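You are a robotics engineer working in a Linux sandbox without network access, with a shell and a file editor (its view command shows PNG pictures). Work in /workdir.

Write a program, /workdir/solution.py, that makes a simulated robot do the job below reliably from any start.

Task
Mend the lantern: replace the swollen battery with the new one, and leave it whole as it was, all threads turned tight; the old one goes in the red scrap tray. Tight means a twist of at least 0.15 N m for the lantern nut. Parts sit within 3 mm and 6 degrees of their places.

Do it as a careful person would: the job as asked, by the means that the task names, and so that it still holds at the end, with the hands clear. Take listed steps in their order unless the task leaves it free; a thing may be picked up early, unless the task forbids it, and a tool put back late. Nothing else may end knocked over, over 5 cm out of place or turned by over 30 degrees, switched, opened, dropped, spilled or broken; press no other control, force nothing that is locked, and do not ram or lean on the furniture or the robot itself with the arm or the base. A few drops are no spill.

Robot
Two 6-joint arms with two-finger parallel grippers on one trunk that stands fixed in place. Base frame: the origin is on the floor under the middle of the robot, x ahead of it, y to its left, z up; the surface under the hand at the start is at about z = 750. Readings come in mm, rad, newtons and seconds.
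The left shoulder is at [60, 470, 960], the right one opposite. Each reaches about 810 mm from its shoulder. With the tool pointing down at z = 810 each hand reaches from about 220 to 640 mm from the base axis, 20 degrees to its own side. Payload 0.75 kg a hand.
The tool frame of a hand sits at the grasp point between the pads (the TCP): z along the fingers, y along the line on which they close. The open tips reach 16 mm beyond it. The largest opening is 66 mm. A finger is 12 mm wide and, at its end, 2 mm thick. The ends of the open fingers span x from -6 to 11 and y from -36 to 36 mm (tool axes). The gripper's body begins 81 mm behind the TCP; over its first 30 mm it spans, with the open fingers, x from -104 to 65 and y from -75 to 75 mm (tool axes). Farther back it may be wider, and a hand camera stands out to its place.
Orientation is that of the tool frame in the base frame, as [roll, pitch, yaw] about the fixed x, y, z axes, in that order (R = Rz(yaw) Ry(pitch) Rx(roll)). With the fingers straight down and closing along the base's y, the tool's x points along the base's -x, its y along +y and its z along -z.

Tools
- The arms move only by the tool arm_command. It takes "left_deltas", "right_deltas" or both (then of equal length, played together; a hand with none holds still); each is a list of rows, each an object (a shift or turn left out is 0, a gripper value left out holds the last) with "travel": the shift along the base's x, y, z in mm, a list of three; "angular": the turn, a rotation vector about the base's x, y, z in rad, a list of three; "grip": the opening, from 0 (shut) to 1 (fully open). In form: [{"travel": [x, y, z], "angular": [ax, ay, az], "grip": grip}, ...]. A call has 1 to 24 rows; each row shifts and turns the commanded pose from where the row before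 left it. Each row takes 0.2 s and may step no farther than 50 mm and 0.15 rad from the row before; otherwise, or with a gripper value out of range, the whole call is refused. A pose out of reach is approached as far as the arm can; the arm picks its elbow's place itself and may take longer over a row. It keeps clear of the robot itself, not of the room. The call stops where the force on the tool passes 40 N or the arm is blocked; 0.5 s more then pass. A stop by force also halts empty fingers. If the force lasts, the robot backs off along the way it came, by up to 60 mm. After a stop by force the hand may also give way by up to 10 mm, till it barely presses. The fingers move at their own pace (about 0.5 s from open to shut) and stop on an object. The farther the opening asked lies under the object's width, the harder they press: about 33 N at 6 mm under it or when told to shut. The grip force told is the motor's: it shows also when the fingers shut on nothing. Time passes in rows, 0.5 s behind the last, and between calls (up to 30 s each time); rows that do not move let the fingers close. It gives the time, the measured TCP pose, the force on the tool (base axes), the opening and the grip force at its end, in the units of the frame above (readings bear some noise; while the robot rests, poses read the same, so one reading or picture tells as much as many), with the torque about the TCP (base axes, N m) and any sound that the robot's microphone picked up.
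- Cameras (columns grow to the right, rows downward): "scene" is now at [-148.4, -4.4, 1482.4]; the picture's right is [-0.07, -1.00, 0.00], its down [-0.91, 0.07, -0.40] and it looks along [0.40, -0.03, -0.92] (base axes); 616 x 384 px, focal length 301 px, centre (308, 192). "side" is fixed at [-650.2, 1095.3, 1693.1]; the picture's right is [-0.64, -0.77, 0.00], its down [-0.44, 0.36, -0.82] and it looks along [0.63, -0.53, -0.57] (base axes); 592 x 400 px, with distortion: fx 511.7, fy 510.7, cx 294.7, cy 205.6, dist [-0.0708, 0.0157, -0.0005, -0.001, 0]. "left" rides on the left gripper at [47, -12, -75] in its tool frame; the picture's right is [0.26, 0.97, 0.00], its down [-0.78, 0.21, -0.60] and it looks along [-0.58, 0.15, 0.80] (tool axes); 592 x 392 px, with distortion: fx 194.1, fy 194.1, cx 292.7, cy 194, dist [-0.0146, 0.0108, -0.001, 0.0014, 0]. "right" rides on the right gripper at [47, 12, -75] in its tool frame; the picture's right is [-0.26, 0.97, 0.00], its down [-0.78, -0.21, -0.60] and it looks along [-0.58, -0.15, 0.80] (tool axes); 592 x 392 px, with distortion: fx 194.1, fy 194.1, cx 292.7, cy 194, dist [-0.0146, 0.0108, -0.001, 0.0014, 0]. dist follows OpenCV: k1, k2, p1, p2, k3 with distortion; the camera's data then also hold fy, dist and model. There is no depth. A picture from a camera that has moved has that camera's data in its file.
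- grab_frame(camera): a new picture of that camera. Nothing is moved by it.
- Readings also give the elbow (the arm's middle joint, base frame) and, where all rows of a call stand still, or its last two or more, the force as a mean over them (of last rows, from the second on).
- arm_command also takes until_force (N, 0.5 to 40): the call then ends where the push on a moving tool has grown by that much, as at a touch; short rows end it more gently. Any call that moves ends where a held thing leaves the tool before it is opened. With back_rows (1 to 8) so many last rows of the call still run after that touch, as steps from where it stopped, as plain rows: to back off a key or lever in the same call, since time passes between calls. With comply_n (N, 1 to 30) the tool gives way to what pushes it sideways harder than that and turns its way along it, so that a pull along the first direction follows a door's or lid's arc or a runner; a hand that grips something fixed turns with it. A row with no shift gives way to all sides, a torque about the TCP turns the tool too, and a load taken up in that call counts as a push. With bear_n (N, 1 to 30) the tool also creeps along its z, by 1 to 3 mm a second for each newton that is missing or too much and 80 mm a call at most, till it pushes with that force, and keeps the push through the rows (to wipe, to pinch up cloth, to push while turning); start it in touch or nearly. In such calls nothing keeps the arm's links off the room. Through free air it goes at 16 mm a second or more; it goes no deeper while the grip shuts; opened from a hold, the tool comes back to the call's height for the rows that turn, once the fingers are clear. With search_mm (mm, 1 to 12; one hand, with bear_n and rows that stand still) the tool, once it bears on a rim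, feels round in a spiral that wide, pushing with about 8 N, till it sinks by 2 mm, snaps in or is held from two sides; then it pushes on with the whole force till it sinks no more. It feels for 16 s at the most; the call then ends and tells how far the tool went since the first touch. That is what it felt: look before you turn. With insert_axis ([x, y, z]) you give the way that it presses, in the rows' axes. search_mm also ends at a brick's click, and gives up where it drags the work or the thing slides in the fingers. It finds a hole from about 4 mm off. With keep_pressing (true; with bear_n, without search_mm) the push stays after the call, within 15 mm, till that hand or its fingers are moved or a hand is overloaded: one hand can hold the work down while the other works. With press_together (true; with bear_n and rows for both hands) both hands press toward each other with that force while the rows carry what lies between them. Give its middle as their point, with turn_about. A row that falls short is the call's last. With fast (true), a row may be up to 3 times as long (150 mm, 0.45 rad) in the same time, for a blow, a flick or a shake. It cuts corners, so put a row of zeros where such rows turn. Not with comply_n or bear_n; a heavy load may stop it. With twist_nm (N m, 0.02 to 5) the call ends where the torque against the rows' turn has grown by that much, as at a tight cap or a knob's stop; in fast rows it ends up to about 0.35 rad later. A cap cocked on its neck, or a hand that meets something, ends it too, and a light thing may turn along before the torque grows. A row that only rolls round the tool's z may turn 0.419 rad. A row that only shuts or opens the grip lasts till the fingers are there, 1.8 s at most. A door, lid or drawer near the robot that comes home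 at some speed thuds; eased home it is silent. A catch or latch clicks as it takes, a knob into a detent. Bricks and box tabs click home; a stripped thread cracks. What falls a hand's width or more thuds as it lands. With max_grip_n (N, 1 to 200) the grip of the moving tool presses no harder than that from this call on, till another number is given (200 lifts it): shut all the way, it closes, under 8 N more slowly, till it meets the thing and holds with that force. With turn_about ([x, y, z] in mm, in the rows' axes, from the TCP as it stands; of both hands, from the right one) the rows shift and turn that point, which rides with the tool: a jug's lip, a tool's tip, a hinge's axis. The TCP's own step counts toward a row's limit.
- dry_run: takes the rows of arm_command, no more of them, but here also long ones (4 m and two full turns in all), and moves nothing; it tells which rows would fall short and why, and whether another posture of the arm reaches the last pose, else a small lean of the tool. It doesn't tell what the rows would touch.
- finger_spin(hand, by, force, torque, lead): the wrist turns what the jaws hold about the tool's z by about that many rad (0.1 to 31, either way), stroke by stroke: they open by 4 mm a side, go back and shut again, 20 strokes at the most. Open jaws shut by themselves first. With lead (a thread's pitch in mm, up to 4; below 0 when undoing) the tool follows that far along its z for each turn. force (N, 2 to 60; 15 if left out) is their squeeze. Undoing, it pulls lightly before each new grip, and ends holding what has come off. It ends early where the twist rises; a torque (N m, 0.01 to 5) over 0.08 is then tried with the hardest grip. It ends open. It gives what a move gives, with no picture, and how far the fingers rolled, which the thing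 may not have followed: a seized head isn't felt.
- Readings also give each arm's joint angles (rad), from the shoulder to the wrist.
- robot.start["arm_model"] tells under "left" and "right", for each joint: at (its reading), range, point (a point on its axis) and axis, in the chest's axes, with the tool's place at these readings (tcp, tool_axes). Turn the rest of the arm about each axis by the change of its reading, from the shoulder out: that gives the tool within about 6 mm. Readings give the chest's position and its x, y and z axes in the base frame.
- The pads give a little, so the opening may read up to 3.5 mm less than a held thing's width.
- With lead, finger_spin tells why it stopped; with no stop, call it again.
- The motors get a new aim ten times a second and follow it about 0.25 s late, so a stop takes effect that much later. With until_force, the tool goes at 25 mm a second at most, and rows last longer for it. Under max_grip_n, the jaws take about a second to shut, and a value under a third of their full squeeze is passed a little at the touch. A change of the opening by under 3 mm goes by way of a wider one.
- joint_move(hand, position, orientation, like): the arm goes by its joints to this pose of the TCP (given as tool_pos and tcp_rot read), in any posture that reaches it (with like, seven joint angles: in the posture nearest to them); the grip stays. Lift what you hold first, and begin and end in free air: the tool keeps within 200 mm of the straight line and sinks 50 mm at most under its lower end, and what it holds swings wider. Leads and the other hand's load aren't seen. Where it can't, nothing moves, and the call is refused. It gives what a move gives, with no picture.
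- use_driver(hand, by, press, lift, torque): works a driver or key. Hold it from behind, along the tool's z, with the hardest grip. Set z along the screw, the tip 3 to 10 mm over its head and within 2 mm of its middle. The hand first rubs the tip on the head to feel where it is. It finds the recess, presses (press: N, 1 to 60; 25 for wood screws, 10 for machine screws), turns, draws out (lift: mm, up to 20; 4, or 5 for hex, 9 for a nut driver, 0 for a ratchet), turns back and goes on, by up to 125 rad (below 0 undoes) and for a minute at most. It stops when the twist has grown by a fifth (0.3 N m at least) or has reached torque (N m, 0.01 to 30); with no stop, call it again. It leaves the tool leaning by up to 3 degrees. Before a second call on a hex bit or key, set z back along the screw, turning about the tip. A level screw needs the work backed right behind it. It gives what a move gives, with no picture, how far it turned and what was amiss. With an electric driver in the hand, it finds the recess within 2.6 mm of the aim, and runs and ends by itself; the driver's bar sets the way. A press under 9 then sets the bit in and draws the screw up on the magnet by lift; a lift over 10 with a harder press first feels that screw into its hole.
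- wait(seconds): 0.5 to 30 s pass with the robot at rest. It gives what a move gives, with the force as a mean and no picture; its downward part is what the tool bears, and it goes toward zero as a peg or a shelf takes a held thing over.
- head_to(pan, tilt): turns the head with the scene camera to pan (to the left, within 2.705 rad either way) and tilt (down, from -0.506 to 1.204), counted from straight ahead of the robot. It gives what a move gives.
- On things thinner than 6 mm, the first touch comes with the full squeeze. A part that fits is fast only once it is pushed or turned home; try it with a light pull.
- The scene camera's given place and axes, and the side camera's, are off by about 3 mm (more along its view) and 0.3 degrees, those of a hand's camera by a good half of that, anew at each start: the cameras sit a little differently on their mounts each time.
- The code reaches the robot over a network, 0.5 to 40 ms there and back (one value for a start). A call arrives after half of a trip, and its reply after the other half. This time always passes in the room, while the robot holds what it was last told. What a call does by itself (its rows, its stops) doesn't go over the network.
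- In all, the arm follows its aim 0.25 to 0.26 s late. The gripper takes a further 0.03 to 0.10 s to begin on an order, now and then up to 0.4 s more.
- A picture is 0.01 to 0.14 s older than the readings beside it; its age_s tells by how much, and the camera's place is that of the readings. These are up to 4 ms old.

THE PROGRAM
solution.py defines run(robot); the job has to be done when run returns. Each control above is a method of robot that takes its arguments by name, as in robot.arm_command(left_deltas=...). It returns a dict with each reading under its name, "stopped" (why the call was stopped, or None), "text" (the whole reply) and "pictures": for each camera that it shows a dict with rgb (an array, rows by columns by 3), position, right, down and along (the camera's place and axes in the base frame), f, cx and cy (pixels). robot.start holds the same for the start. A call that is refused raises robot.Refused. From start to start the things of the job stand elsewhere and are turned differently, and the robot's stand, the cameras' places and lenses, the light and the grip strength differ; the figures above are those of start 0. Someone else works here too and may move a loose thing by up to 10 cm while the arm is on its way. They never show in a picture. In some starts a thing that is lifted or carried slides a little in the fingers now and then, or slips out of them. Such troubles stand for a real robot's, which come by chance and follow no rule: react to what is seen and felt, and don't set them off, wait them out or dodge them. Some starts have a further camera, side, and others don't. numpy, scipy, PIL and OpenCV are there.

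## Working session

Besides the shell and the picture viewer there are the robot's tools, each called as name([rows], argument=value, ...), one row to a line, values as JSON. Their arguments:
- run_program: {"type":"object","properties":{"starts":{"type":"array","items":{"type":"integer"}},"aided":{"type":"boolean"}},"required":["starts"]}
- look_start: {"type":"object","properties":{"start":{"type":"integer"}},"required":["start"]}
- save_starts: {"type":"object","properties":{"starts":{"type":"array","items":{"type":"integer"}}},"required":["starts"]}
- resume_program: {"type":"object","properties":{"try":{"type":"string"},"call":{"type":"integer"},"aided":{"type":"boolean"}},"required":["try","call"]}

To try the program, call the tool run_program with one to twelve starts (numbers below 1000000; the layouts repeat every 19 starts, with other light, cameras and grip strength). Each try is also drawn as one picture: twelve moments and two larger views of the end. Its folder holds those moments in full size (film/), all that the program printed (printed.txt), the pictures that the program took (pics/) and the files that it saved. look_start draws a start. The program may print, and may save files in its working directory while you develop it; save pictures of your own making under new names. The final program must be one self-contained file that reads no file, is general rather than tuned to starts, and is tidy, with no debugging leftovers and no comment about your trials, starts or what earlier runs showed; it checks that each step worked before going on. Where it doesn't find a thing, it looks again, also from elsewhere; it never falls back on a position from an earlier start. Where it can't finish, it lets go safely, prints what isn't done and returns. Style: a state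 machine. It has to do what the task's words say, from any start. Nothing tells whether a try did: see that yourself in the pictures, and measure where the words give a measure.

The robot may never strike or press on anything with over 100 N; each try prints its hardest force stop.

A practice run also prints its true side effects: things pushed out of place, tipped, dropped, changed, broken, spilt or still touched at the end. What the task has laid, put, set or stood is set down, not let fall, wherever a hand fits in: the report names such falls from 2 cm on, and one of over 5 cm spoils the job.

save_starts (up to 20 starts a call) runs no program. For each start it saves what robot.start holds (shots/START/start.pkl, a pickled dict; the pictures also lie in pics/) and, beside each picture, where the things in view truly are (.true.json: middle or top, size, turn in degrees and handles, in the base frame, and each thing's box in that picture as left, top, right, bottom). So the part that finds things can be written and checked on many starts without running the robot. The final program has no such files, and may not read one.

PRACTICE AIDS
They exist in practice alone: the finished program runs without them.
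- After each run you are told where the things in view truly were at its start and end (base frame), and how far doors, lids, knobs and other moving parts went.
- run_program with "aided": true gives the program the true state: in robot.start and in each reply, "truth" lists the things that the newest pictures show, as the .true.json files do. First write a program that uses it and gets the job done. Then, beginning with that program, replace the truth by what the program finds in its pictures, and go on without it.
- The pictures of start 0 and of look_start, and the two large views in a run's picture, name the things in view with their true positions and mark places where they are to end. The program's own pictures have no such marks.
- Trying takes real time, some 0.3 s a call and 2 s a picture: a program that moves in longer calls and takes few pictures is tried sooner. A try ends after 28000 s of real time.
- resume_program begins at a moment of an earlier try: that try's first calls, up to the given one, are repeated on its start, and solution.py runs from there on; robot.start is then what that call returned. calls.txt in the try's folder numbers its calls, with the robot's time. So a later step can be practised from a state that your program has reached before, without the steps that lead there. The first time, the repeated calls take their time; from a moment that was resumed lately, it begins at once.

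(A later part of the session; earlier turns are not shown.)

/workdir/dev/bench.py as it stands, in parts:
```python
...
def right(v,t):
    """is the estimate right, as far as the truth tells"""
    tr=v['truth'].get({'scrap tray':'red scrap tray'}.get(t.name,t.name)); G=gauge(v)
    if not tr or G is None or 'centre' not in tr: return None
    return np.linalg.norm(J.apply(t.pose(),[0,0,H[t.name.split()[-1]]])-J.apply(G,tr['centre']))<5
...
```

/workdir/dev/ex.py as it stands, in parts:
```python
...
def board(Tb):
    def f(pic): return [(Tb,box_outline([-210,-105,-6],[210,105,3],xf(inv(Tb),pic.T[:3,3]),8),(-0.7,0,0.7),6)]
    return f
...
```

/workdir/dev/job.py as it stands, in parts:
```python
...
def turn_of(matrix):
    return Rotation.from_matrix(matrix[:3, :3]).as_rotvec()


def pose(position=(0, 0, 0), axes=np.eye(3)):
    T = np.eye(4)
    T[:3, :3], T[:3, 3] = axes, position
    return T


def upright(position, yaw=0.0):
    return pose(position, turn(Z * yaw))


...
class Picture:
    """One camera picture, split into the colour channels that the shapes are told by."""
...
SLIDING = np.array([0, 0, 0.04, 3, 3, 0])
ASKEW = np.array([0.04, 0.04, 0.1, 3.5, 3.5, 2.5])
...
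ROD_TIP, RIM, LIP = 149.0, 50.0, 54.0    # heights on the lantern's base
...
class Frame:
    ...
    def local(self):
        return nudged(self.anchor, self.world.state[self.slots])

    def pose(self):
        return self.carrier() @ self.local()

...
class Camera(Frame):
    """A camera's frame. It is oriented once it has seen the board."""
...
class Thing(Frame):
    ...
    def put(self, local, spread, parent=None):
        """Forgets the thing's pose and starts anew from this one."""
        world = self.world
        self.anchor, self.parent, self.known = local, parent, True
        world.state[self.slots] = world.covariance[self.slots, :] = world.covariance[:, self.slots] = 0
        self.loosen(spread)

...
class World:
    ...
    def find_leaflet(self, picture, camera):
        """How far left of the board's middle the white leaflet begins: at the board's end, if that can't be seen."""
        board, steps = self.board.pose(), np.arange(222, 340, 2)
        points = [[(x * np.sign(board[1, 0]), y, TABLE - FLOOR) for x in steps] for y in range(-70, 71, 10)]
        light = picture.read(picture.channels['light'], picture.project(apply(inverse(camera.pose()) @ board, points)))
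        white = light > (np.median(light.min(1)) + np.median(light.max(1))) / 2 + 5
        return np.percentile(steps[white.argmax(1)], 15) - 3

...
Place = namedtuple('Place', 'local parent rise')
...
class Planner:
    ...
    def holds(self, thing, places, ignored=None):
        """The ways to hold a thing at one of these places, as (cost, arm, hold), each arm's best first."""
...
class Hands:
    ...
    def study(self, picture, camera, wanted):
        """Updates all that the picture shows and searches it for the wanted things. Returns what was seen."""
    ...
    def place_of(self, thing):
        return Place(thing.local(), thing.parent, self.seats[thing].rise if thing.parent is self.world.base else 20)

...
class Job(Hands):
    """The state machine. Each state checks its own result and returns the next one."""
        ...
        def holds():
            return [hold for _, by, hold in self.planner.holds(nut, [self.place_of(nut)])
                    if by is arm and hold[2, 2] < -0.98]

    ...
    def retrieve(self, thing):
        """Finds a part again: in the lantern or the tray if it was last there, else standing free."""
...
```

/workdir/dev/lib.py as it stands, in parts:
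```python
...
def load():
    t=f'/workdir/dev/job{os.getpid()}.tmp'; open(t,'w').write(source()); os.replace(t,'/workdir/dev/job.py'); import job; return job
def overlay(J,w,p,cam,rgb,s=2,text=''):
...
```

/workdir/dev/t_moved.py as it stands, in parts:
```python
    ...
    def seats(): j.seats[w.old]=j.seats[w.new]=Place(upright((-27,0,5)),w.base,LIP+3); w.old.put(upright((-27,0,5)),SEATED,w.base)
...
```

```bash
cd /workdir; cat src/d_world.py; cat dev/t_845.py; cat runs/040_start1143/calls.txt | cut -c1-160 | tail -60; ls runs/040_start1143/pics | tail -40
```

```text
# -------------------------------------------------------------------------------------- estimation

JOINT_PLAY = np.array([0.003, 0.003, 0.003, 0.015, 0.015, 0.015])


def cross_matrix(v):
    return np.cross(np.eye(3), v)


def nudged(T, change):
    return pose(T[:3, 3] + change[3:], turn(change[:3]) @ T[:3, :3])


def twist_matrix(axes, point):
    """Maps a turn about `point` and a shift, both given in `axes`, to a twist about the origin."""
    return np.block([[axes, np.zeros((3, 3))], [cross_matrix(point) @ axes, axes]])


class Frame:
    """An estimated pose that rides on a parent frame, or on none."""

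    def __init__(self, world, anchor, spread, parent=None):
        self.world, self.anchor, self.parent = world, anchor, parent
        self.slots = world.allot(spread)

    def carrier(self):
        return self.parent.pose() if self.parent else np.eye(4)

    def local(self):
        return nudged(self.anchor, self.world.state[self.slots])

    def pose(self):
        return self.carrier() @ self.local()

    def jacobian(self):
        """The frame's twist for each change of the world's state."""
        J = self.parent.jacobian() if self.parent else np.zeros((6, len(self.world.state)))
        J[:, self.slots] += twist_matrix(self.carrier()[:3, :3], self.pose()[:3, 3])
        return J


class Camera(Frame):
    """A camera's frame. It is oriented once it has seen the board."""

    oriented = False


class Thing(Frame):
    """A thing of the job. It stands free, sits on another thing or is held."""

    known = doubtful = has_fallen = False
    hints = ()    # how well and where the last search saw something like it

    def __init__(self, world, shape, level=FLOOR):
        super().__init__(world, np.eye(4), np.zeros(6))
        self.shape, self.name, self.level = shape, shape.name, level
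        self.skin = np.concatenate([solid.skin() for solid in shape.solids] or [np.zeros((0, 3))])

    def family(self):
        return [self] + [thing for thing in self.world.things if thing.parent is self and thing.known]

    def points(self):
        return apply(self.pose(), self.skin)

    def loosen(self, spread):
        spread = np.array(spread, float)
        if not self.shape.period and not self.parent:
            spread[2] = 0
        self.world.covariance[self.slots, self.slots] += spread ** 2

    def put(self, local, spread, parent=None):
        """Forgets the thing's pose and starts anew from this one."""
        world = self.world
        self.anchor, self.parent, self.known = local, parent, True
        world.state[self.slots] = world.covariance[self.slots, :] = world.covariance[:, self.slots] = 0
        self.loosen(spread)

    def lies(self):
        return self.pose()[2, 2] < 0.5

    def rest(self):
        """Of its poses over the ground, standing or toppled, the one that is most like its present one."""
        rests = [np.eye(4)] + [rest for rest, _ in self.shape.falls]
        return max(rests, key=lambda rest: rest[2, :3] @ self.pose()[2, :3])

    def lose(self):
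        """Takes the thing to have landed in some way, somewhere near where it was."""
        self.put(self.pose(), SLIDING)
        self.known, self.doubtful, self.has_fallen = False, True, True

    def hand_over(self, parent, spread):
        """Lets the thing ride on another parent from where it is."""
        world, here, J = self.world, self.pose(), self.jacobian()
        self.parent = parent
        self.anchor, world.state[self.slots] = inverse(self.carrier()) @ here, 0
        change = np.eye(len(world.state))
        change[self.slots] = np.linalg.solve(twist_matrix(self.carrier()[:3, :3], here[:3, 3]),
                                             J - parent.jacobian())
        world.covariance = change @ world.covariance @ change.T
        self.loosen(spread)


class World:
    """The Kalman filter over all frames, and the ways to see things in a picture."""

    def __init__(self):
        self.state, self.covariance, self.things = np.zeros(0), np.zeros((0, 0)), []
        self.board, self.tray = self.add(BOARD), self.add(TRAY, TABLE)
        self.base, self.deck, self.globe, self.nut, self.new, self.old = (
            self.add(shape) for shape in (BASE, DECK, GLOBE, NUT, NEW, OLD))
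        self.green = self.base, self.deck, self.globe
        self.first_picture = self.changes = None    # the head's first picture, and where its last like one differs

    def add(self, shape, level=FLOOR):
        self.things.append(Thing(self, shape, level))
        return self.things[-1]

    def allot(self, spread):
        slots = len(self.state) + np.arange(len(spread))
        self.state = np.pad(self.state, (0, len(spread)))
        self.covariance = np.pad(self.covariance, (0, len(spread)))
        self.covariance[slots, slots] = np.square(spread)
        return slots

    def save(self):
        return self.state.copy(), self.covariance.copy(), [(t.anchor, t.parent, t.known) for t in self.things]

    def restore(self, saved):
        self.state, self.covariance = saved[0].copy(), saved[1].copy()
        for thing, kept in zip(self.things, saved[2]):
            thing.anchor, thing.parent, thing.known = kept

    def on_board(self, points, margin=0.0):
        local = np.abs(apply(inverse(self.board.pose()), points))
        return (local[..., 0] < 210 - margin) & (local[..., 1] < 105 - margin)

    def note_changes(self, picture):
        self.first_picture = self.first_picture or picture
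        self.changes = picture.changes(self.first_picture)

    def has_changed(self, points):
        picture = self.first_picture
        return picture.read(self.changes, picture.project(apply(inverse(picture.given), points)))

    def outline(self, picture, camera, things):
        """The features of these things, cut down to the edges that the picture should show."""
        eye, to_camera = camera.pose()[:3, 3], inverse(camera.pose())
        blockers = [(thing, inverse(thing.pose())) for thing in self.things[1:] if thing.known]
        items = []
        for thing, feature in [(thing, feature) for thing in things for feature in thing.shape.features]:
            edges = moved(thing.pose(), feature.edges)
            sight, seen = unit(edges[:, 0] - eye), apply(to_camera, edges[:, 0])
            grazing = np.where(edges[:, 4].any(1), 0, 0.15)    # a flat mark is of no use when seen edge on
            facing, pixels = (sight[:, None] * edges[:, 3:]).sum(-1) < -grazing[:, None], picture.project(seen)
            keep = np.flatnonzero((facing[:, 0] != facing[:, 1]) & (seen[:, 2] > 20) & picture.shows(pixels)
                                  & (np.abs((sight * edges[:, 1]).sum(1)) < 0.93))
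            if len(keep) < 6 or np.ptp(pixels, axis=0).max() < 4.5:
                continue
            keep = keep[::1 + int(1 / (np.median(np.linalg.norm(np.diff(pixels, axis=0), axis=1)) + 0.1))]
            beside = edges[keep, 0] + 1.2 * unit(edges[keep, 2])
            within = picture.project(apply(to_camera, edges[keep, 0] - 2 * feature.sign * unit(edges[keep, 2])))
            clear = ~picture.read(picture.glare, within) | (feature.channel == 'light')
            ground = eye + (beside - eye) * (FLOOR - eye[2]) / (beside[:, 2:] - eye[2])
            if feature.against == BOARD.name:
                clear &= self.on_board(ground, 2)
            elif feature.against == 'table':
                clear &= ~self.on_board(ground, -2) & thing.has_fallen & (thing.parent is None)
            for other, to_other in blockers:
                entry = np.min([solid.entry(*apply(to_other, [eye]), apply(to_other, beside))
                                for solid in other.shape.solids], axis=0)
                clear &= entry > 1 - 1.5 / np.linalg.norm(beside - eye, axis=1)
                if feature.against in (BOARD.name, 'table') or feature.against == 'no green' and other in self.green:
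                    clear &= np.isinf(entry)
                elif feature.against == other.name:
                    clear &= np.isfinite(entry)
            if clear.sum() >= 6:
                items.append((thing, feature._replace(edges=feature.edges[keep[clear]])))
        return items

    def fit(self, picture, camera, outline):
        """Corrects the state by the edges that `outline()` lists.

        Returns the share of those edges that were found where they belong, and how many there are.
        """
        prior, identity = self.state.copy(), np.eye(len(self.state))
        for stage, share in enumerate((1, 0.6, 0.3, 0.1, 0)):
            if stage % 2 == 0:
                items = outline()
            if not items:
                return 0.0, 0
            terms = [self.measure(picture, camera, frame, feature, share) for frame, feature in items]
            linear = self.state.copy()
            for narrowing in (1, 0.8, 0.6, 0.5):
                information, pull = 0 * identity, 0 * prior
                for (_, feature), (rows, J, offset, found, reach, _) in zip(items, terms):
                    scale = np.maximum(0.3 * reach * narrowing, feature.blur)
                    miss = (offset - rows @ (J @ (self.state - linear))) / scale
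                    weight = found / (scale * (1 + miss ** 2)) ** 2 * min(1, 20 / len(rows))
                    rows_1 = np.column_stack([rows, offset + rows @ (J @ (linear - prior))])
                    sums = weight @ rows_1    # blur widens or narrows each feature as a whole
                    moments = rows_1.T @ (rows_1 * weight[:, None]) - np.outer(sums, sums) / (weight.sum() + 20)
                    information += J.T @ moments[:6, :6] @ J
                    pull += J.T @ moments[:6, 6]
                posterior = np.linalg.solve(identity + self.covariance @ information, self.covariance)
                self.state = prior + posterior @ pull
        self.covariance = (posterior + posterior.T) / 2
        shares = [np.mean(found & stepped & (np.abs(offset) < 0.6 + feature.blur))
                  for (_, feature), (_, _, offset, found, _, stepped) in zip(items, terms)]
        counts = [len(feature.edges) for _, feature in items]
        return np.average(shares, weights=np.minimum(counts, 30)), sum(counts)

    def measure(self, picture, camera, frame, feature, share):
        """Looks for a feature's edges, as far off as `share` of their uncertainty allows."""
        view = camera.pose()
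        edges = moved(inverse(view) @ frame.pose(), feature.edges)
        pixels, normals = picture.trace(edges)
        slopes = ((picture.project(edges[:, :1] + 0.01 * np.eye(3)) - pixels[:, None]) * normals[:, None]).sum(-1)
        slopes = slopes @ view[:3, :3].T / 0.01
        rows = np.hstack([np.cross(apply(view, edges[:, 0]), slopes), slopes])
        J = frame.jacobian() - camera.jacobian()
        spread = np.sqrt(np.maximum((rows @ (J @ self.covariance @ J.T) * rows).sum(1), 0))
        reach = 1.6 + feature.blur + share * np.minimum(2.5 * spread, 30)
        offset, found = picture.find_edges(feature, pixels, normals, reach)
        return rows, J, offset, found, reach, picture.has_step(feature, pixels, normals, np.full(len(pixels), 2.0))

    def seeds(self, picture, camera, thing, ground, height, channel):
        """The points at this height over the ground where the picture has the channel's colour."""
        grain, level = thing.shape.grain, TABLE if ground == 'table' else thing.level
        seeds = np.mgrid[150:760:grain, -600:600:grain, 0:1].reshape(3, -1).T + Z * (level + height)
        if ground == 'table':
            seeds = seeds[~self.on_board(seeds) & self.on_board(seeds, -160) & self.has_changed(seeds)]
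        elif thing is not self.board:
            margin = -330 if thing is self.tray else 0 if thing.has_fallen or channel == 'dark' else -40
            seeds = seeds[self.on_board(seeds, margin)]
        pixels = picture.project(apply(inverse(camera.pose()), seeds))
        coloured = picture.read(picture.channels[channel], pixels) > CHANNELS[channel].level
        return seeds[picture.shows(pixels) & coloured]

    def guesses(self, picture, camera, thing, ground):
        """The few poses of a thing and its riders, free on this ground, that suit the picture's colours best."""
        to_camera, shape = inverse(camera.pose()), thing.shape
        riders = [(t.shape, np.eye(4) if t is thing else t.local()) for t in thing.family()
                  if t is thing or t not in (self.old, self.new)]
        features = [(feature._replace(edges=feature.edges[::2 + len(feature.edges) // 100]), local)
                    for rider, local in riders for feature in rider.features[:None if rider.falls else 1]
                    if feature.against in (ground, None, 'no green')]
        top, on_top = max(riders, key=lambda rider: rider[1][2, 3])
        size = np.linalg.norm(shape.features[0].edges[:, 0, :2], axis=1).max()
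        found = []
        for rest, marks in [(np.eye(4), top.marks), *shape.falls * thing.has_fallen]:
            for mark, channel in marks:
                mark = apply(on_top, mark)
                seeds = self.seeds(picture, camera, thing, ground, apply(rest, mark)[2], channel)
                for yaw in np.arange(0, shape.period or 1e-9, min(0.25, 1.2 * shape.grain / size + 0.03)):
                    spin = upright((0, 0, 0), yaw) @ rest
                    places = seeds - apply(spin, mark)
                    shifts = places @ to_camera[:3, :3].T
                    hits, shown = sum(picture.support(feature, to_camera @ spin @ local, shifts, shape.grain)
                                      for feature, local in features)
                    share = hits / (shown + 6)
                    found += [(share[k], shifted(spin, places[k])) for k in np.argsort(-share)[:6]]
        best = []
        for score, guess in sorted(found, key=lambda item: -item[0])[:60 + 140 * thing.has_fallen]:
            if (len(best) < 4 + 2 * thing.has_fallen and score > 0.15
                    and all(apart(guess, T) > 10 or angle_between(guess, T) > 0.6 for T in best)
                    and self.has_room(thing, guess, -6) and not self.is_twin(picture, camera, thing, guess)):
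                best.append(guess)
        return best

    def find_leaflet(self, picture, camera):
        """How far left of the board's middle the white leaflet begins: at the board's end, if that can't be seen."""
        board, steps = self.board.pose(), np.arange(222, 340, 2)
        points = [[(x * np.sign(board[1, 0]), y, TABLE - FLOOR) for x in steps] for y in range(-70, 71, 10)]
        light = picture.read(picture.channels['light'], picture.project(apply(inverse(camera.pose()) @ board, points)))
        white = light > (np.median(light.min(1)) + np.median(light.max(1))) / 2 + 5
        return np.percentile(steps[white.argmax(1)], 15) - 3

    def has_room(self, thing, T, least):
        """Whether the thing could be at this pose without running into another that stands free."""
        points = apply(T, np.vstack([thing.skin, thing.skin.mean(0)])) if thing.shape.solids else thing.skin
        return all(room(other.shape.solids, other.pose(), points) > least for other in self.things[2:]
                   if other.known and not other.parent and not other.doubtful and other is not thing)

    def is_twin(self, picture, camera, thing, T):
        """Whether it is the other loose battery that shows at this pose of a lost one: the old one has yellowed."""
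        tint = np.mean(picture.read(picture.tint, picture.project(apply(inverse(camera.pose()) @ T, CORE))))
        are_loose = all(not each.parent and (each.known or each.has_fallen) for each in (self.old, self.new))
        return are_loose and thing.has_fallen and thing is (self.new if tint > -0.025 else self.old)

    def in_view(self, picture, camera, thing):
        """Whether the thing's middle should lie in the picture."""
        middle = apply(inverse(camera.pose()) @ thing.pose(), thing.skin.mean(0))
        return middle[2] > 20 and np.all(np.abs(picture.project(middle) / picture.centre - 1) < 0.97)

    def second_tries(self, picture, camera, thing):
        """Other starts for a fit, as (the score under which it is worth trying, its handicap, its setup)."""
        if thing is self.board:
            for slack in (1, 2.5) if camera.parent else ():    # the arm's joints may have shifted within their play
                yield 0.95 - 0.1 * slack, 0.04 * slack, partial(camera.parent.loosen, slack * JOINT_PLAY)
            for way in sorted(np.mgrid[-1:2, -1:2, -1:2].reshape(3, -1).T, key=np.linalg.norm)[1:]:
                if camera.parent and not camera.oriented:
                    yield 0.8, 0.1, partial(camera.parent.tilt, 0.09 * way)
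            return
        play = thing.shape.grip.play if thing.parent else SLIDING
        for slack in (1, 3) if self.in_view(picture, camera, thing) else ():
            yield 1 - 0.1 * slack, 0.04 * slack, partial(thing.loosen, slack * play)
        flips = [(axis, height) for axis in (X, Y) for height in (LABEL, 31) if thing.lies()] + [(Z, 0)]
        for axis, height in flips if thing in (self.old, self.new) else ():    # label and case look the same either way
            flip = pose(Z * height, turn(axis * np.pi)) @ pose(Z * -height)
            yield 0.9, 0.1, partial(thing.put, thing.local() @ flip, play / 2, thing.parent)
        for slide in (8, 16, 24, 32) if thing.parent else ():    # a held thing may have slid down in the fingers
            local = inverse(thing.carrier()) @ raised(thing.pose(), -slide)
            yield 0.72, 0.08, partial(thing.put, local, 2 * play, thing.parent)

    def locate(self, picture, camera, thing, search=False):
        """Updates a thing and its riders from the picture. Tells whether the picture shows it."""
        def attempt(handicap, enough=20):
            nonlocal best, outcome
            share, count = self.fit(picture, camera, lambda: self.outline(picture, camera, parts))
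            score = share * min(1, count / enough) - handicap * max(1, 60 / (count + 1))
            if score > best and (not search or self.has_room(thing, thing.pose(), -4)):
                best, outcome = score, self.save()
            self.restore(before)
            return share, count

        best, before, outcome, thing.hints = 0, self.save(), None, []
        parts = [thing] + [rider for rider in thing.family()[1:] if thing is not self.tray]    # scrap may lie anyhow
        expected = attempt(0)[1] if thing.known else 0
        for worth, handicap, set_up in self.second_tries(picture, camera, thing) if thing.known else ():
            if best < worth:
                set_up()
                attempt(handicap)
        grounds = (BOARD.name, 'table')[:1 + thing.has_fallen] if search and best < 0.72 else ()
        for ground, guess in [(ground, T) for ground in grounds for T in self.guesses(picture, camera, thing, ground)]:
            period, change = thing.shape.period or 1e-6, yaw_of(thing.pose()) - yaw_of(guess)
            guess = guess @ upright((0, 0, 0), period * round(change / period))    # the nearest yaw that looks alike
            lies, strayed = guess[2, 2] < 0.5, thing.has_fallen * min(1, apart(guess, thing.pose()) / 250)
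            thing.put(guess, ASKEW if lies else SLIDING * [1, 1, 2, *[thing.shape.grain / 3] * 3])
            share, _ = attempt(0.1 + 0.05 * strayed, 35 if not lies else 100 if ground == 'table' else 50)
            thing.hints.append((share, apply(guess, thing.shape.marks[0][0] * Z / 2)))
        if best < (0.45 if search or thing is self.board else 0.3):
            thing.doubtful |= (best < 0.13 and expected >= 30 and not thing.parent
                               and thing is not self.board and self.in_view(picture, camera, thing))
            return False
        self.restore(outcome)
        thing.doubtful = False
        return True

    def fills_tray(self, picture, camera):
        """Whether something that is not red lies in the scrap tray."""
        points = np.mgrid[-44:45:4, -44:45:4, 18:19].reshape(3, -1).T
        pixels = picture.project(apply(inverse(camera.pose()) @ self.tray.pose(), points))
        warm = picture.read(picture.channels['warm'], pixels)
        return np.mean(warm < 0.3 * np.percentile(warm, 75)) > 0.03
from lib import *
J=load(); from job import *
import cv2,json,time
np.set_printoptions(linewidth=200,suppress=True,precision=2)
D='/workdir/runs/038_start845/pics/'
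def pic(n):
    d=json.load(open(D+n+'.json')); d['rgb']=cv2.imread(D+n+'.png')[...,::-1]; return Picture(d)
class Rb: start=pickle.load(open(f'/workdir/shots/9/start.pkl','rb'))
j=Job(Rb); w=j.world; P=j.planner
p=pic('009_scene'); j.head.anchor=p.given; j.study(p,j.head,(w.board,w.tray))
p=pic('012_scene'); j.head.anchor=p.given; j.study(p,j.head,()); P.leaflet=w.find_leaflet(p,j.head); print('leaflet',P.leaflet,w.board.pose()[:3,3])
r=np.radians
w.base.put(upright((397,50,756),r(-56)),SLIDING); w.deck.put(upright((389,164,756),0),SLIDING); w.globe.put(upright((437,-57,756)),SLIDING); w.nut.put(upright((496,103,756)),SLIDING)
w.new.put(upright((-27,0,5)),SEATED,w.base)
j.left.parked=j.right.parked=True
if __name__=='__main__':
  t=w.deck
  for P.slack in (0,4):
    h=P.holds(t,[j.place_of(t)]); print('slack',P.slack,'holds',[(round(c,1),a.side) for c,a,_ in h])
  g=gripper_solids(38); sets=dict(trunk=TRUNK,wall=P.wall(),base=np.vstack([w.base.points(),w.new.points()]))
  for c,h in holds_of(t):
    T=t.pose()@h; arm=j.left
    print(f'yaw {np.degrees(yaw_of(T@pose(axes=DOWN))):.0f} lean {np.arcsin(h[2,0]):.1f}',{k:[round(room(g,arm.in_reach(raised(T,l)),v)) for l in (0,40,80)] for k,v in sets.items()},'roll',round(arm.heading(T)[1],2),'bend',round(arm.bend(raised(T,40)),2))
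186 257.9 s grab_frame
187 260.6 s arm_command
188 260.6 s grab_frame
189 262.0 s arm_command
190 263.0 s arm_command
191 264.4 s arm_command
192 265.3 s arm_command
193 266.7 s arm_command
194 268.0 s arm_command
195 269.4 s arm_command
196 269.4 s grab_frame
197 270.5 s arm_command
198 271.5 s arm_command
199 273.4 s arm_command
200 273.5 s grab_frame
201 275.7 s arm_command
202 278.1 s arm_command
203 279.0 s arm_command
204 279.1 s grab_frame
205 285.9 s arm_command
206 285.9 s grab_frame
207 288.1 s arm_command
208 288.1 s grab_frame
209 290.0 s arm_command
210 291.3 s arm_command
211 292.7 s arm_command
212 294.0 s arm_command
213 295.4 s arm_command
214 295.4 s grab_frame
215 297.6 s arm_command
216 299.8 s arm_command
217 300.5 s arm_command
218 301.5 s arm_command
219 303.6 s arm_command
220 305.6 s arm_command
221 308.9 s arm_command
222 309.8 s joint_move
223 311.1 s head_to
224 311.1 s grab_frame
225 314.7 s arm_command
226 317.0 s arm_command
227 317.1 s grab_frame
228 320.4 s arm_command
229 321.1 s arm_command
230 322.5 s arm_command
231 324.6 s arm_command
232 327.2 s arm_command
233 328.1 s joint_move
234 329.1 s head_to
235 329.1 s grab_frame
236 332.5 s head_to
237 332.6 s grab_frame
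238 336.0 s head_to
239 336.0 s grab_frame
240 339.8 s head_to
241 339.8 s grab_frame
242 343.3 s head_to
243 343.3 s grab_frame
244 346.6 s head_to
245 346.7 s grab_frame
200_left.json
200_left.png
202_left.json
202_left.png
209_left.json
209_left.png
213_left.json
213_left.png
216_left.json
216_left.png
218_left.json
218_left.png
227_left.json
227_left.png
231_left.json
231_left.png
236_left.json
236_left.png
238_left.json
238_left.png
240_left.json
240_left.png
247_left.json
247_left.png
258_scene.json
258_scene.png
261_left.json
261_left.png
270_scene.json
270_scene.png
272_scene.json
272_scene.png
274_scene.json
274_scene.png
276_scene.json
276_scene.png
278_scene.json
278_scene.png
280_scene.json
280_scene.png
```

View /workdir/runs/040_start1143/film.png

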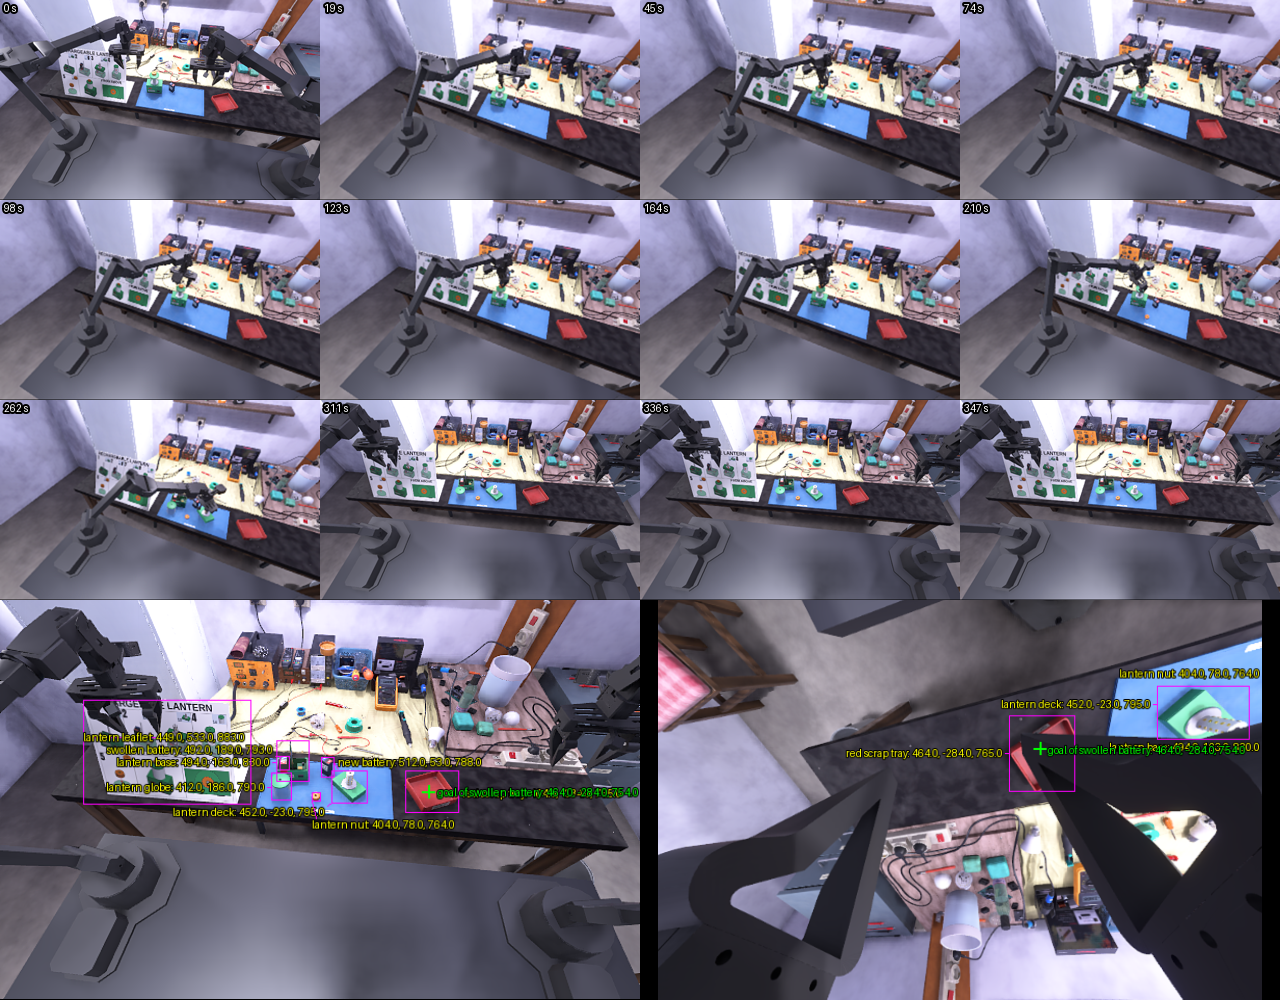

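```bash
cd /workdir; cat dev/lib.py | head -40; cat src/e_arm.py; python - <<'E'
import cv2,numpy as np
D='runs/040_start1143/pics/'
ims=[cv2.imread(D+n+'.png') for n in ('238_left','240_left','247_left','261_left')]
cv2.imwrite('v/s1143.png',np.vstack([np.hstack(ims[:2]),np.hstack(ims[2:])]))
E
```

```text
import glob,os,sys,pickle,json
sys.path.insert(0,'/workdir'); sys.path.insert(0,'/workdir/dev')
def source(): return ''.join(open(f).read() for f in sorted(glob.glob('/workdir/src/?_*.py')))
def load():
    t=f'/workdir/dev/job{os.getpid()}.tmp'; open(t,'w').write(source()); os.replace(t,'/workdir/dev/job.py'); import job; return job
def overlay(J,w,p,cam,rgb,s=2,text=''):
    import cv2,numpy as np
    im=cv2.resize(np.ascontiguousarray(np.asarray(rgb)[...,:3]),None,fx=s,fy=s,interpolation=cv2.INTER_CUBIC)
    for t,f in w.outline(p,cam,[t for t in w.things if t.known]):
        rows,Jm,off,found,reach,st=w.measure(p,cam,t,f,0)
        uv,_=p.trace(J.moved(J.inverse(cam.pose())@t.pose(),f.edges))
        for q,o,fo,k in zip(uv,off,found,st):
            c=(255,255,0) if fo and abs(o)<.6+f.blur and k else (255,140,0) if fo and abs(o)<.6+f.blur else (255,0,255)
            cv2.circle(im,tuple(int(v) for v in np.round((q+.5)*s-.5)),1,c,-1)
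    cv2.putText(im,text,(4,18),0,.55,(255,255,255),3); cv2.putText(im,text,(4,18),0,.55,(0,0,0),1)
    return im


# -------------------------------------------------------------------------------------------- arms

JOINTS = [0, 1, 3, 4, 5, 6]    # the moving joints among the seven that are read
FULL_GAP = 66.0
WRIST = 199.7    # from the wrist's middle to the TCP
REACH = 598.0    # from the shoulder to the wrist's middle
BEND = 2.08    # the greatest angle between the forearm and the tool
ROLL = 2.8    # the last joint's range, either way
STILL = dict(travel=[0, 0, 0])
DRIFT = np.array([0.002, 0.002, 0.002, 0.8, 0.8, 0.8])    # what the model of an arm's errors misses


class Setback(Exception):
    """A step did not work out. The job goes on from a fresh look."""


class Doubt(Setback):
    """A setback after which a thing has to be found anew."""

    def __init__(self, thing, message):
        super().__init__(message)
        thing.doubtful = True


class Linkage:
    """An arm's joints, with their estimated errors: the tool's true pose for any readings."""

    def __init__(self, world, start, side):
        model, chest = start['arm_model'][side], np.array(start['chest position'])
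        self.zero, self.points, self.axes = (np.array(model[key], float)[JOINTS] for key in ('at', 'point', 'axis'))
        self.points, self.axes = self.points + chest, unit(self.axes)
        self.home = pose(model['tcp'] + chest, nearest_rotation(np.transpose(model['tool_axes'])))
        self.shoulder, self.angles, self.world = self.points[1], self.zero, world
        self.offsets = world.allot(np.zeros(6))
        T, twists = self.chain(self.unchain(pose((400, 0.2 * self.shoulder[1], 900), DOWN), self.zero))
        slopes = twists[3:] - cross_matrix(T[:3, 3]) @ twists[:3]    # the errors turn the tool more than they shift it
        world.covariance[np.ix_(self.offsets, self.offsets)] = np.linalg.inv(np.eye(6) / 0.06 ** 2
                                                                              + slopes.T @ slopes / 6 ** 2)
        self.stand = world.allot(np.full(3, 3.0))
        self.drift = world.allot(DRIFT)

    def chain(self, angles):
        """The tool's pose at these exact angles, and each joint's twist."""
        T, axes, points = np.eye(4), [], []
        for axis, point, angle in zip(self.axes, self.points, angles - self.zero):
            axes.append(T[:3, :3] @ axis)
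            points.append(apply(T, point))
            R = turn(axis * angle)
            T = T @ pose(point - R @ point, R)
        return T @ self.home, np.hstack([axes, np.cross(points, axes)]).T

    def unchain(self, goal, angles):
        """The exact angles near these that give the pose."""
        for _ in range(25):
            T, twists = self.chain(angles)
            J = np.vstack([twists[:3] * 300, twists[3:] - cross_matrix(T[:3, 3]) @ twists[:3]])
            miss = np.r_[turn_of(goal @ inverse(T)) * 300, goal[:3, 3] - T[:3, 3]]
            if np.abs(miss).max() < 0.02:
                break
            step = np.linalg.solve(J.T @ J + np.eye(6), J.T @ miss)
            angles = angles + step * min(1, 0.2 / np.abs(step).max())
        return angles

    def errors(self):
        state = self.world.state
        return state[self.offsets], state[self.drift] + np.r_[0, 0, 0, state[self.stand]]

    def pose(self):
        offsets, drift = self.errors()
        return nudged(self.chain(self.angles + offsets)[0], drift)

    def solve(self, goal, near):
        """The readings at which the tool is truly at the goal."""
        offsets, drift = self.errors()
        return self.unchain(nudged(goal, -drift), near + offsets) - offsets

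    def jacobian(self):
        T, twists = self.chain(self.angles + self.errors()[0])
        J = np.zeros((6, len(self.world.state)))
        J[:, self.offsets] = twists
        J[3:, self.stand] = np.eye(3)
        J[:, self.drift] = twist_matrix(np.eye(3), T[:3, 3])
        return J

    def loosen(self, spread):
        self.world.covariance[self.offsets, self.offsets] += np.square(spread)

    def tilt(self, by):
        """Takes the tool to be turned by this much more than was thought."""
        angles = self.angles + self.errors()[0]
        goal = nudged(self.chain(angles)[0], np.r_[by, 0, 0, 0])
        self.world.state[self.offsets] += self.unchain(goal, angles) - angles

    def wander(self, distance):
        """Lets the drift fade and grow unknown as the tool moves on."""
        world, kept = self.world, np.exp(-0.03 - distance / 400)
        world.state[self.drift] *= kept
        world.covariance[self.drift, :] *= kept
        world.covariance[:, self.drift] *= kept
        world.covariance[self.drift, self.drift] += (1 - kept ** 2) * DRIFT ** 2


class Arm:
    """Moves one tool to true poses, leading each joint by what its friction makes it lag."""

    def __init__(self, robot, world, side):
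        self.robot, self.side, self.load, self.views = robot, side, None, 0
        self.parked = self.pressing = False
        self.opening = FULL_GAP    # the gap with which the fingers last went round something
        self.tool = Linkage(world, robot.start, side)
        self.learned = np.zeros((2, 6))
        self.take(robot.start)
        self.command = self.last_view = self.reading
        mount = inverse(self.reading) @ Picture(robot.start['pictures'][side]).given
        self.camera = Camera(world, mount, [0.003] * 3 + [2.0] * 3, self.tool)

    def take(self, reply):
        side = self.side
        axes = Rotation.from_euler('xyz', reply[side + '_tcp_rot']).as_matrix()
        self.reading, self.joints = pose(reply[side + '_tool_pos'], axes), reply[side + '_joint angles']
        self.tool.angles = self.tool.unchain(self.reading, np.array(self.joints)[JOINTS])
        self.gap, self.stopped = reply[side + '_finger_gap'], reply.get('stopped')
        self.twist, self.fell_short = reply[side + '_wrist_torque'][2], 'out of reach' in reply.get('text', '')

    def picture(self):
        step = inverse(self.last_view) @ self.reading
        self.tool.wander(np.linalg.norm(step[:3, 3]) + 30 * np.linalg.norm(turn_of(step)))
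        self.last_view, self.views = self.reading, self.views + 1
        return Picture(self.robot.grab_frame(camera=self.side)['pictures'][self.side])

    def pose(self):
        return self.tool.pose()

    def wrist(self, T):
        """From the shoulder to the wrist, with the tool at T."""
        return T[:3, 3] - WRIST * T[:3, 2] - self.tool.shoulder

    def heading(self, T):
        """The bearing of the arm and the roll of its wrist, with the tool at T."""
        x, y, _ = self.wrist(T)
        return np.arctan2(y, x), wrap(yaw_of(T[:3, :3] @ DOWN) - np.arctan2(y, x))

    def forearm(self, T):
        """The forearm's direction, with the tool at T."""
        wrist = self.wrist(T)
        slope = np.arcsin(unit(wrist)[2]) - np.arccos(min(1, np.linalg.norm(wrist) / (REACH + 8)))
        return unit(wrist * [1, 1, 0]) * np.cos(slope) + Z * np.sin(slope)

    def bend(self, T):
        return np.arccos(self.forearm(T) @ T[:3, 2])

    def drawn_in(self, T):
        x, y, z = self.wrist(T)
        return shifted(T, np.array([x, y, 0]) * min(0, np.sqrt(REACH ** 2 - z ** 2) / np.hypot(x, y) - 1))

    def in_reach(self, T):
        """The pose, drawn level towards the shoulder and turned towards the forearm as far as the joints need it."""
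        T = self.drawn_in(T)
        ease = unit(np.cross(T[:3, 2], self.forearm(T))) * max(0, self.bend(T) - BEND)
        return self.drawn_in(pose(T[:3, 3], turn(ease) @ T[:3, :3]))

    def path(self, start, goal, step):
        """Poses along the straight way, easing in and out, with the wrist rolling within its range."""
        yaws = [sum(self.heading(T)) for T in (start, goal)]
        a, b = (np.r_[T[:3, 3], turn_of(turn(-Z * yaw) @ T[:3, :3] @ DOWN), yaw] for T, yaw in zip((start, goal), yaws))
        count = int(max(np.linalg.norm((b - a)[:3]) / step, np.linalg.norm((b - a)[3:]) / 0.13)) + 1
        shares = np.cumsum([0.5] + [1] * (count - 1) + [0.5]) / count if count > 1 else [1]
        return [self.in_reach(pose(v[:3], turn(Z * v[6]) @ turn(v[3:6]) @ DOWN))
                for v in (a + (b - a) * share for share in shares)]

    def lag(self, way):
        """By how much each joint's aim has to lead it, moving this way (-1, 0 or 1)."""
        sag = 8.3e-5 * np.linalg.norm(self.wrist(self.reading)[:2])
        ahead, back = self.learned + [[0.003, 0.002, 0.002, 0.004, 0.007, 0.005],
                                      [-0.003, -0.004 - sag, -0.018, -0.004, -0.007, -0.005]]
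        return (ahead + back) / 2 + way * (ahead - back) / 2

    def send(self, rows):
        """Plays rows. The robot's command stays where a row fell short, or at the measured pose after a stop."""
        self.parked = False
        for k in range(0, len(rows), 24):
            before = self.tool.angles
            self.take(self.robot.arm_command(**{self.side + '_deltas': rows[k:k + 24]}))
            if self.stopped or self.fell_short:
                lag = self.lag(np.sign(self.tool.angles - before))
                self.command = self.reading if self.stopped else self.tool.chain(self.tool.angles + lag)[0]
                break

    def rows_to(self, aim, shift=0.0):
        """The rows that take the command to these joint angles, and on by a shift."""
        goal = shifted(self.tool.chain(aim)[0], shift)
        travel, angular = goal[:3, 3] - self.command[:3, 3], turn_of(goal @ inverse(self.command))
        count = int(max(np.linalg.norm(travel) / 48, np.linalg.norm(angular) / 0.148)) + 1
        self.command, self.pressing = goal, False
        return [dict(travel=(travel / count).tolist(), angular=(angular / count).tolist()) for _ in range(count)]

    def line(self, goal, step=30.0, gap=None, free=True):
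        """Moves straight to a true pose. `free` says that nothing will be touched on the way."""
        angles, rows = self.tool.angles, []
        for T in self.path(self.pose(), goal, step):
            following = self.tool.solve(T, angles)
            way = np.sign(following - angles) * (np.abs(following - angles) > 0.0008)
            angles = np.where(way, following, angles)
            rows += self.rows_to(angles + self.lag(way))
        if gap is not None:
            rows[0]['grip'], self.opening = gap / FULL_GAP, gap
        self.send(rows + [STILL])
        if self.stopped or self.fell_short and not self.is_at(self.in_reach(goal), 15, 15):
            raise Setback(f'the {self.side} arm did not get there: {self.stopped or "out of reach"}')
        if free and not self.fell_short:
            short = np.clip(0.25 * (angles - self.tool.angles), -0.002, 0.002)
            self.learned = np.clip(self.learned + short * [way > 0, way < 0], -0.015, 0.015)

    def is_at(self, goal, level, height=2.0):
        here = self.pose()
        return (apart(here, goal) < level and abs(here[2, 3] - goal[2, 3]) < height
                and angle_between(goal, here) < 0.012 * level)

    def settle(self, goal, level):
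        """Corrects in free air until the tool is this near to the goal, or as near as it gets."""
        for _ in range(6):
            if not self.is_at(self.in_reach(goal), level):
                self.line(goal)

    def bear(self, force=0.0, lean=0.0):
        """Rows that make the tool press down with about this force and lean towards a shift, or rest."""
        lever = np.linalg.norm(self.wrist(self.reading)[:2])
        push = np.array([0, lever / 265e3, 290 / 227e3, 0, 0, 0]) * force
        rows = self.rows_to(self.tool.angles + self.lag(np.array([0, force > 0, 0, 0, 0, 0])) + push, lean)
        self.pressing = force > 0
        return rows

    def roll(self, yaw, rate=0.41):
        """Rows that turn only the wrist's last joint, by this angle about the upward vertical."""
        count = int(abs(yaw) / rate) + 1
        vector = -self.command[:3, 2] * yaw
        self.command = pose(self.command[:3, 3], turn(vector) @ self.command[:3, :3])
        return [dict(angular=(vector / count).tolist()) for _ in range(count)]

    def clamps(self, thing):
        """Whether the fingers stand as far apart as they do on this thing."""
        return any(abs(self.gap - width) < 4 for width in thing.shape.grip.widths)

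    def grip(self, gap):
        self.send([dict(grip=min(1.0, gap / FULL_GAP))])

    def rest_at(self, position):
        """Goes by the joints to a pose nearby that is given outright, so that the command is exactly known."""
        self.take(self.robot.joint_move(hand=self.side, position=list(position), orientation=[np.pi, 0.0, np.pi],
                                        like=list(self.joints)))
        self.command, self.parked = self.reading if self.stopped else pose(position, DOWN), True
```

View /workdir/v/s1143.png

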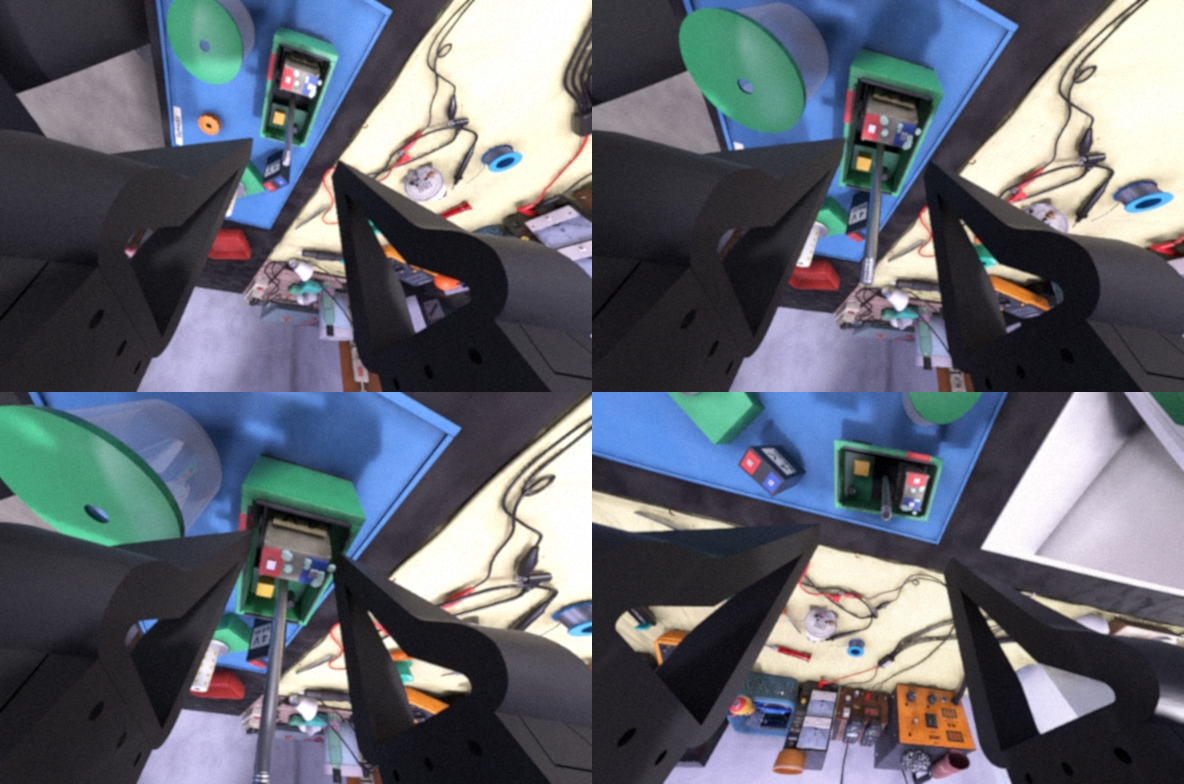

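```bash
cd /workdir; grep -n "ASKEW\|SEATED =\|SLIDING =" src/*.py | head -20; sed -n 1,112p src/c_shapes.py | grep -n "Grip\|grip" ; cat dev/t_311.py | head -40; ls runs/040_start1143/pics | grep scene | head -20
```

```text
src/c_shapes.py:10:SLIDING = np.array([0, 0, 0.04, 3, 3, 0])
src/c_shapes.py:11:ASKEW = np.array([0.04, 0.04, 0.1, 3.5, 3.5, 2.5])
src/c_shapes.py:12:SEATED = np.array([0.002, 0.002, 0.008, 0.3, 0.3, 0.2])
src/d_world.py:340:            thing.put(guess, ASKEW if lies else SLIDING * [1, 1, 2, *[thing.shape.grain / 3] * 3])
src/h_job.py:357:                    thing.put(self.seats[thing].local, ASKEW, self.world.base)
src/h_job.py:382:            if self.peer(thing, [seat._replace(local=seat.local @ nudge) for nudge in TUMBLES], ASKEW):
17:# camera the best view, how much the thing may shift as it is gripped, and how far beyond the TCP the
19:Grip = namedtuple('Grip', 'height widths opening yaws leans best_lean play pivot',
25:Shape = namedtuple('Shape', 'name solids features marks grain period grip falls', defaults=(None, ()))
63:             Grip(72, [20], 38, [side * np.pi / 2 + skew for skew in (0, -0.3, 0.3, -0.7, 0.7, -1.1, 1.1, np.pi / 2)
68:              [((x, 0, 67), 'green') for x in (-20, 20)], 3, 0, Grip(65, [55.5], 66, ALL_ROUND))
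73:            Grip(18.5, [26.5], 38, ALL_ROUND, (0, 0.3, 0.6), play=GRIPPED * [0.2, 0.1, 0, 1, 1, 1], pivot=9))
79:            Grip(67, [33, 22], 43, (0, np.pi, np.pi / 2, -np.pi / 2), (0, 0.2, 0.4, 0.6), -0.2), TOPPLED)
85:            NEW.marks, 2.5, 2 * np.pi, NEW.grip, TOPPLED)
106:def gripper_solids(gap):
from lib import *
import numpy as np, cv2, json
J=load(); np.set_printoptions(linewidth=200,suppress=True,precision=2)
D='/workdir/runs/034_start311/pics/'
def pic(n):
    d=json.load(open(D+n+'.json')); d['rgb']=cv2.imread(D+n+'.png')[...,::-1]; return d
w=J.World(); head=J.Camera(w,np.eye(4),[.005]*3+[3,3,4])
for t,h in ((w.deck,50),(w.globe,74),(w.nut,142)): t.put(J.upright(J.Z*h),J.SEATED,w.base)
def gaze(n,*want,first=False):
    p=J.Picture(pic(n)); head.anchor=p.given; seen=[]
    if first: w.note_changes(p)
    for t in w.things:
        if not t.parent and (t.known or t in want) and (head.oriented or t is w.board):
            if w.locate(p,head,t,t in want): seen+=t.family(); head.oriented=True
    print(n,[(t.name,t.pose()[:3,3]) for t in seen]); return p
gaze('009_scene',w.board,w.tray,w.base,w.new,first=True); gaze('012_scene')
for t,xy in ((w.deck,(411,276)),(w.globe,(467,145)),(w.nut,(492,323))): t.put(J.upright((*xy,756),J.yaw_of(w.board.pose())),J.SLIDING*2)
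w.old.put(J.upright((348,-6,776),-1.57),J.SLIDING); w.old.lose()
p=gaze('285_scene',first=True)
print([(t.name,t.doubtful) for t in w.things])
for t,T in ((w.old,J.upright((348,-6,756),-1.57)),(w.new,w.new.pose())):
    px=p.project(J.apply(J.inverse(head.pose())@T,J.CORE)); print(t.name,'tint',p.read(p.tint,px).mean())
print('guesses',[(g[:3,3],g[2,2]) for g in w.guesses(p,head,w.old)])
for n in ('287_scene','289_scene','291_scene','293_scene'):
    p=gaze(n,*([w.old] if n!='287_scene' else []),first=True); print(w.old.known,w.old.pose(),w.old.hint)
im=overlay(J,w,p,head,pic('293_scene')['rgb'],7)
cv2.imwrite('/workdir/v/a.png',im[135*7:230*7,205*7:360*7,::-1])
w.old.put(J.upright((348,-6,776),-1.57),J.SLIDING); w.old.lose()
f=w.fit
def fit(*a):
    r=f(*a); print('   fit',w.old.pose()[:3,3],w.old.pose()[2,2].round(1),r); return r
w.fit=fit
p=J.Picture(pic('289_scene')); print(w.locate(p,head,w.old,True))
w.old.put(J.upright((348,-6,776),-1.57),J.SLIDING); w.old.lose()
p=J.Picture(pic('291_scene')); print(w.locate(p,head,w.old,True))
000_scene.json
000_scene.png
009_scene.json
009_scene.png
011_scene.json
011_scene.png
258_scene.json
258_scene.png
270_scene.json
270_scene.png
272_scene.json
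272_scene.png
274_scene.json
274_scene.png
276_scene.json
276_scene.png
278_scene.json
278_scene.png
280_scene.json
280_scene.png
```

```bash
cd /workdir/dev; cat > t_1143.py <<'E'
from lib import *
J=load(); from job import *
import cv2,json,time
np.set_printoptions(linewidth=200,suppress=True,precision=2)
D='/workdir/runs/040_start1143/pics/'
def raw(n):
    d=json.load(open(D+n+'.json')); d['rgb']=cv2.imread(D+n+'.png')[...,::-1]; return d
pic=lambda n: Picture(raw(n))
class Rb: start=pickle.load(open(f'/workdir/shots/3/start.pkl','rb'))
j=Job(Rb); w=j.world; P=j.planner
p=pic('009_scene'); j.head.anchor=p.given; j.study(p,j.head,(w.board,w.tray,w.base,w.new))
p=pic('011_scene'); j.head.anchor=p.given; j.study(p,j.head,()); P.leaflet=w.find_leaflet(p,j.head); print('leaflet',P.leaflet,w.board.pose()[:3,3])
r=np.radians
w.base.put(upright((494,163,756),r(-84)),SLIDING); w.deck.put(upright((452,-23,756),r(-135)),SLIDING); w.globe.put(upright((412,186,756)),SLIDING); w.nut.put(upright((404,78,756)),SLIDING)
j.left.parked=j.right.parked=True
def report(tag):
    t=w.old; L=t.local()
    out=[]
    for P.slack in (0,1,4):
        out.append(len(P.holds(t,[j.place_of(t)])))
    P.slack=0
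    print(tag,'local',L[:3,3],turn_of(L),'holds',out)
seat=Place(upright((-27,0,5),float(sys.argv[1])),w.base,LIP+3); j.seats[w.old]=j.seats[w.new]=seat
w.old.put(seat.local,ASKEW,w.base); report('seat')
p=pic('258_scene'); j.head.anchor=p.given; print([t.name for t in j.study(p,j.head,())]); report('gaze')
p=pic('261_left'); cam=Camera(w,p.given,[0.04]*3+[5]*3); cam.oriented=True
def look_down(*a):
    print([t.name for t in j.study(p,cam,())]); report('down')
j.look_down=look_down
j.retrieve(w.old); report('peer')
im=overlay(J,w,p,cam,raw('261_left')['rgb'],4); cv2.imwrite('/workdir/v/a.png',im[0:640,600:1600,::-1])
for n in (270,272,274):
    p=pic(f'{n}_scene'); j.head.anchor=p.given; j.study(p,j.head,()); report(n)
E
export OMP_NUM_THREADS=1; python t_1143.py 0 & python t_1143.py 3.14159 > /tmp/b.txt; wait; cat /tmp/b.txt
```

```text
leaflet 271.0 [451.14  43.78 756.  ]
seat local [-27.   0.   5.] [0. 0. 0.] holds [2, 2, 2]
['repair board', 'scrap tray', 'lantern base', 'swollen battery', 'lantern deck', 'lantern globe', 'lantern nut', 'new battery']
gaze local [-26.21  -1.22   4.36] [ 0.01  0.01 -0.02] holds [1, 1, 1]
['lantern base', 'swollen battery', 'lantern deck', 'new battery']
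down local [-27.05   0.76   1.77] [ 0.01 -0.    0.01] holds [0, 0, 0]
peer local [-26.75   0.24   4.03] [ 0.   -0.    0.01] holds [0, 0, 0]
270 local [-27.06   0.49   2.58] [ 0.01 -0.    0.01] holds [0, 0, 0]
272 local [-27.24   0.53   2.36] [0.01 0.   0.  ] holds [0, 0, 0]
274 local [-27.39   0.55   2.22] [0.01 0.   0.  ] holds [0, 0, 0]
leaflet 271.0 [451.14  43.78 756.  ]
seat local [-27.   0.   5.] [0.   0.   3.14] holds [2, 2, 2]
['repair board', 'scrap tray', 'lantern base', 'swollen battery', 'lantern deck', 'lantern globe', 'lantern nut', 'new battery']
gaze local [-29.17  -0.03   5.19] [ 0.03  0.   -3.13] holds [1, 1, 1]
['lantern base', 'swollen battery', 'new battery']
down local [-28.94  -0.02   5.15] [ 0.02  0.   -3.13] holds [1, 1, 1]Traceback (most recent call last):
  File "/workdir/dev/t_1143.py", line 30, in <module>
    j.retrieve(w.old); report('peer')
    ~~~~~~~~~~^^^^^^^
  File "/workdir/dev/job.py", line 1912, in retrieve
    self.find(world.tray)
    ~~~~~~~~~^^^^^^^^^^^^
  File "/workdir/dev/job.py", line 1295, in find
    seen = look(*missing)
  File "/workdir/dev/job.py", line 1254, in gaze
    self.robot.head_to(pan=pan, tilt=tilt)
    ^^^^^^^^^^^^^^^^^^
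AttributeError: type object 'Rb' has no attribute 'head_to'
```

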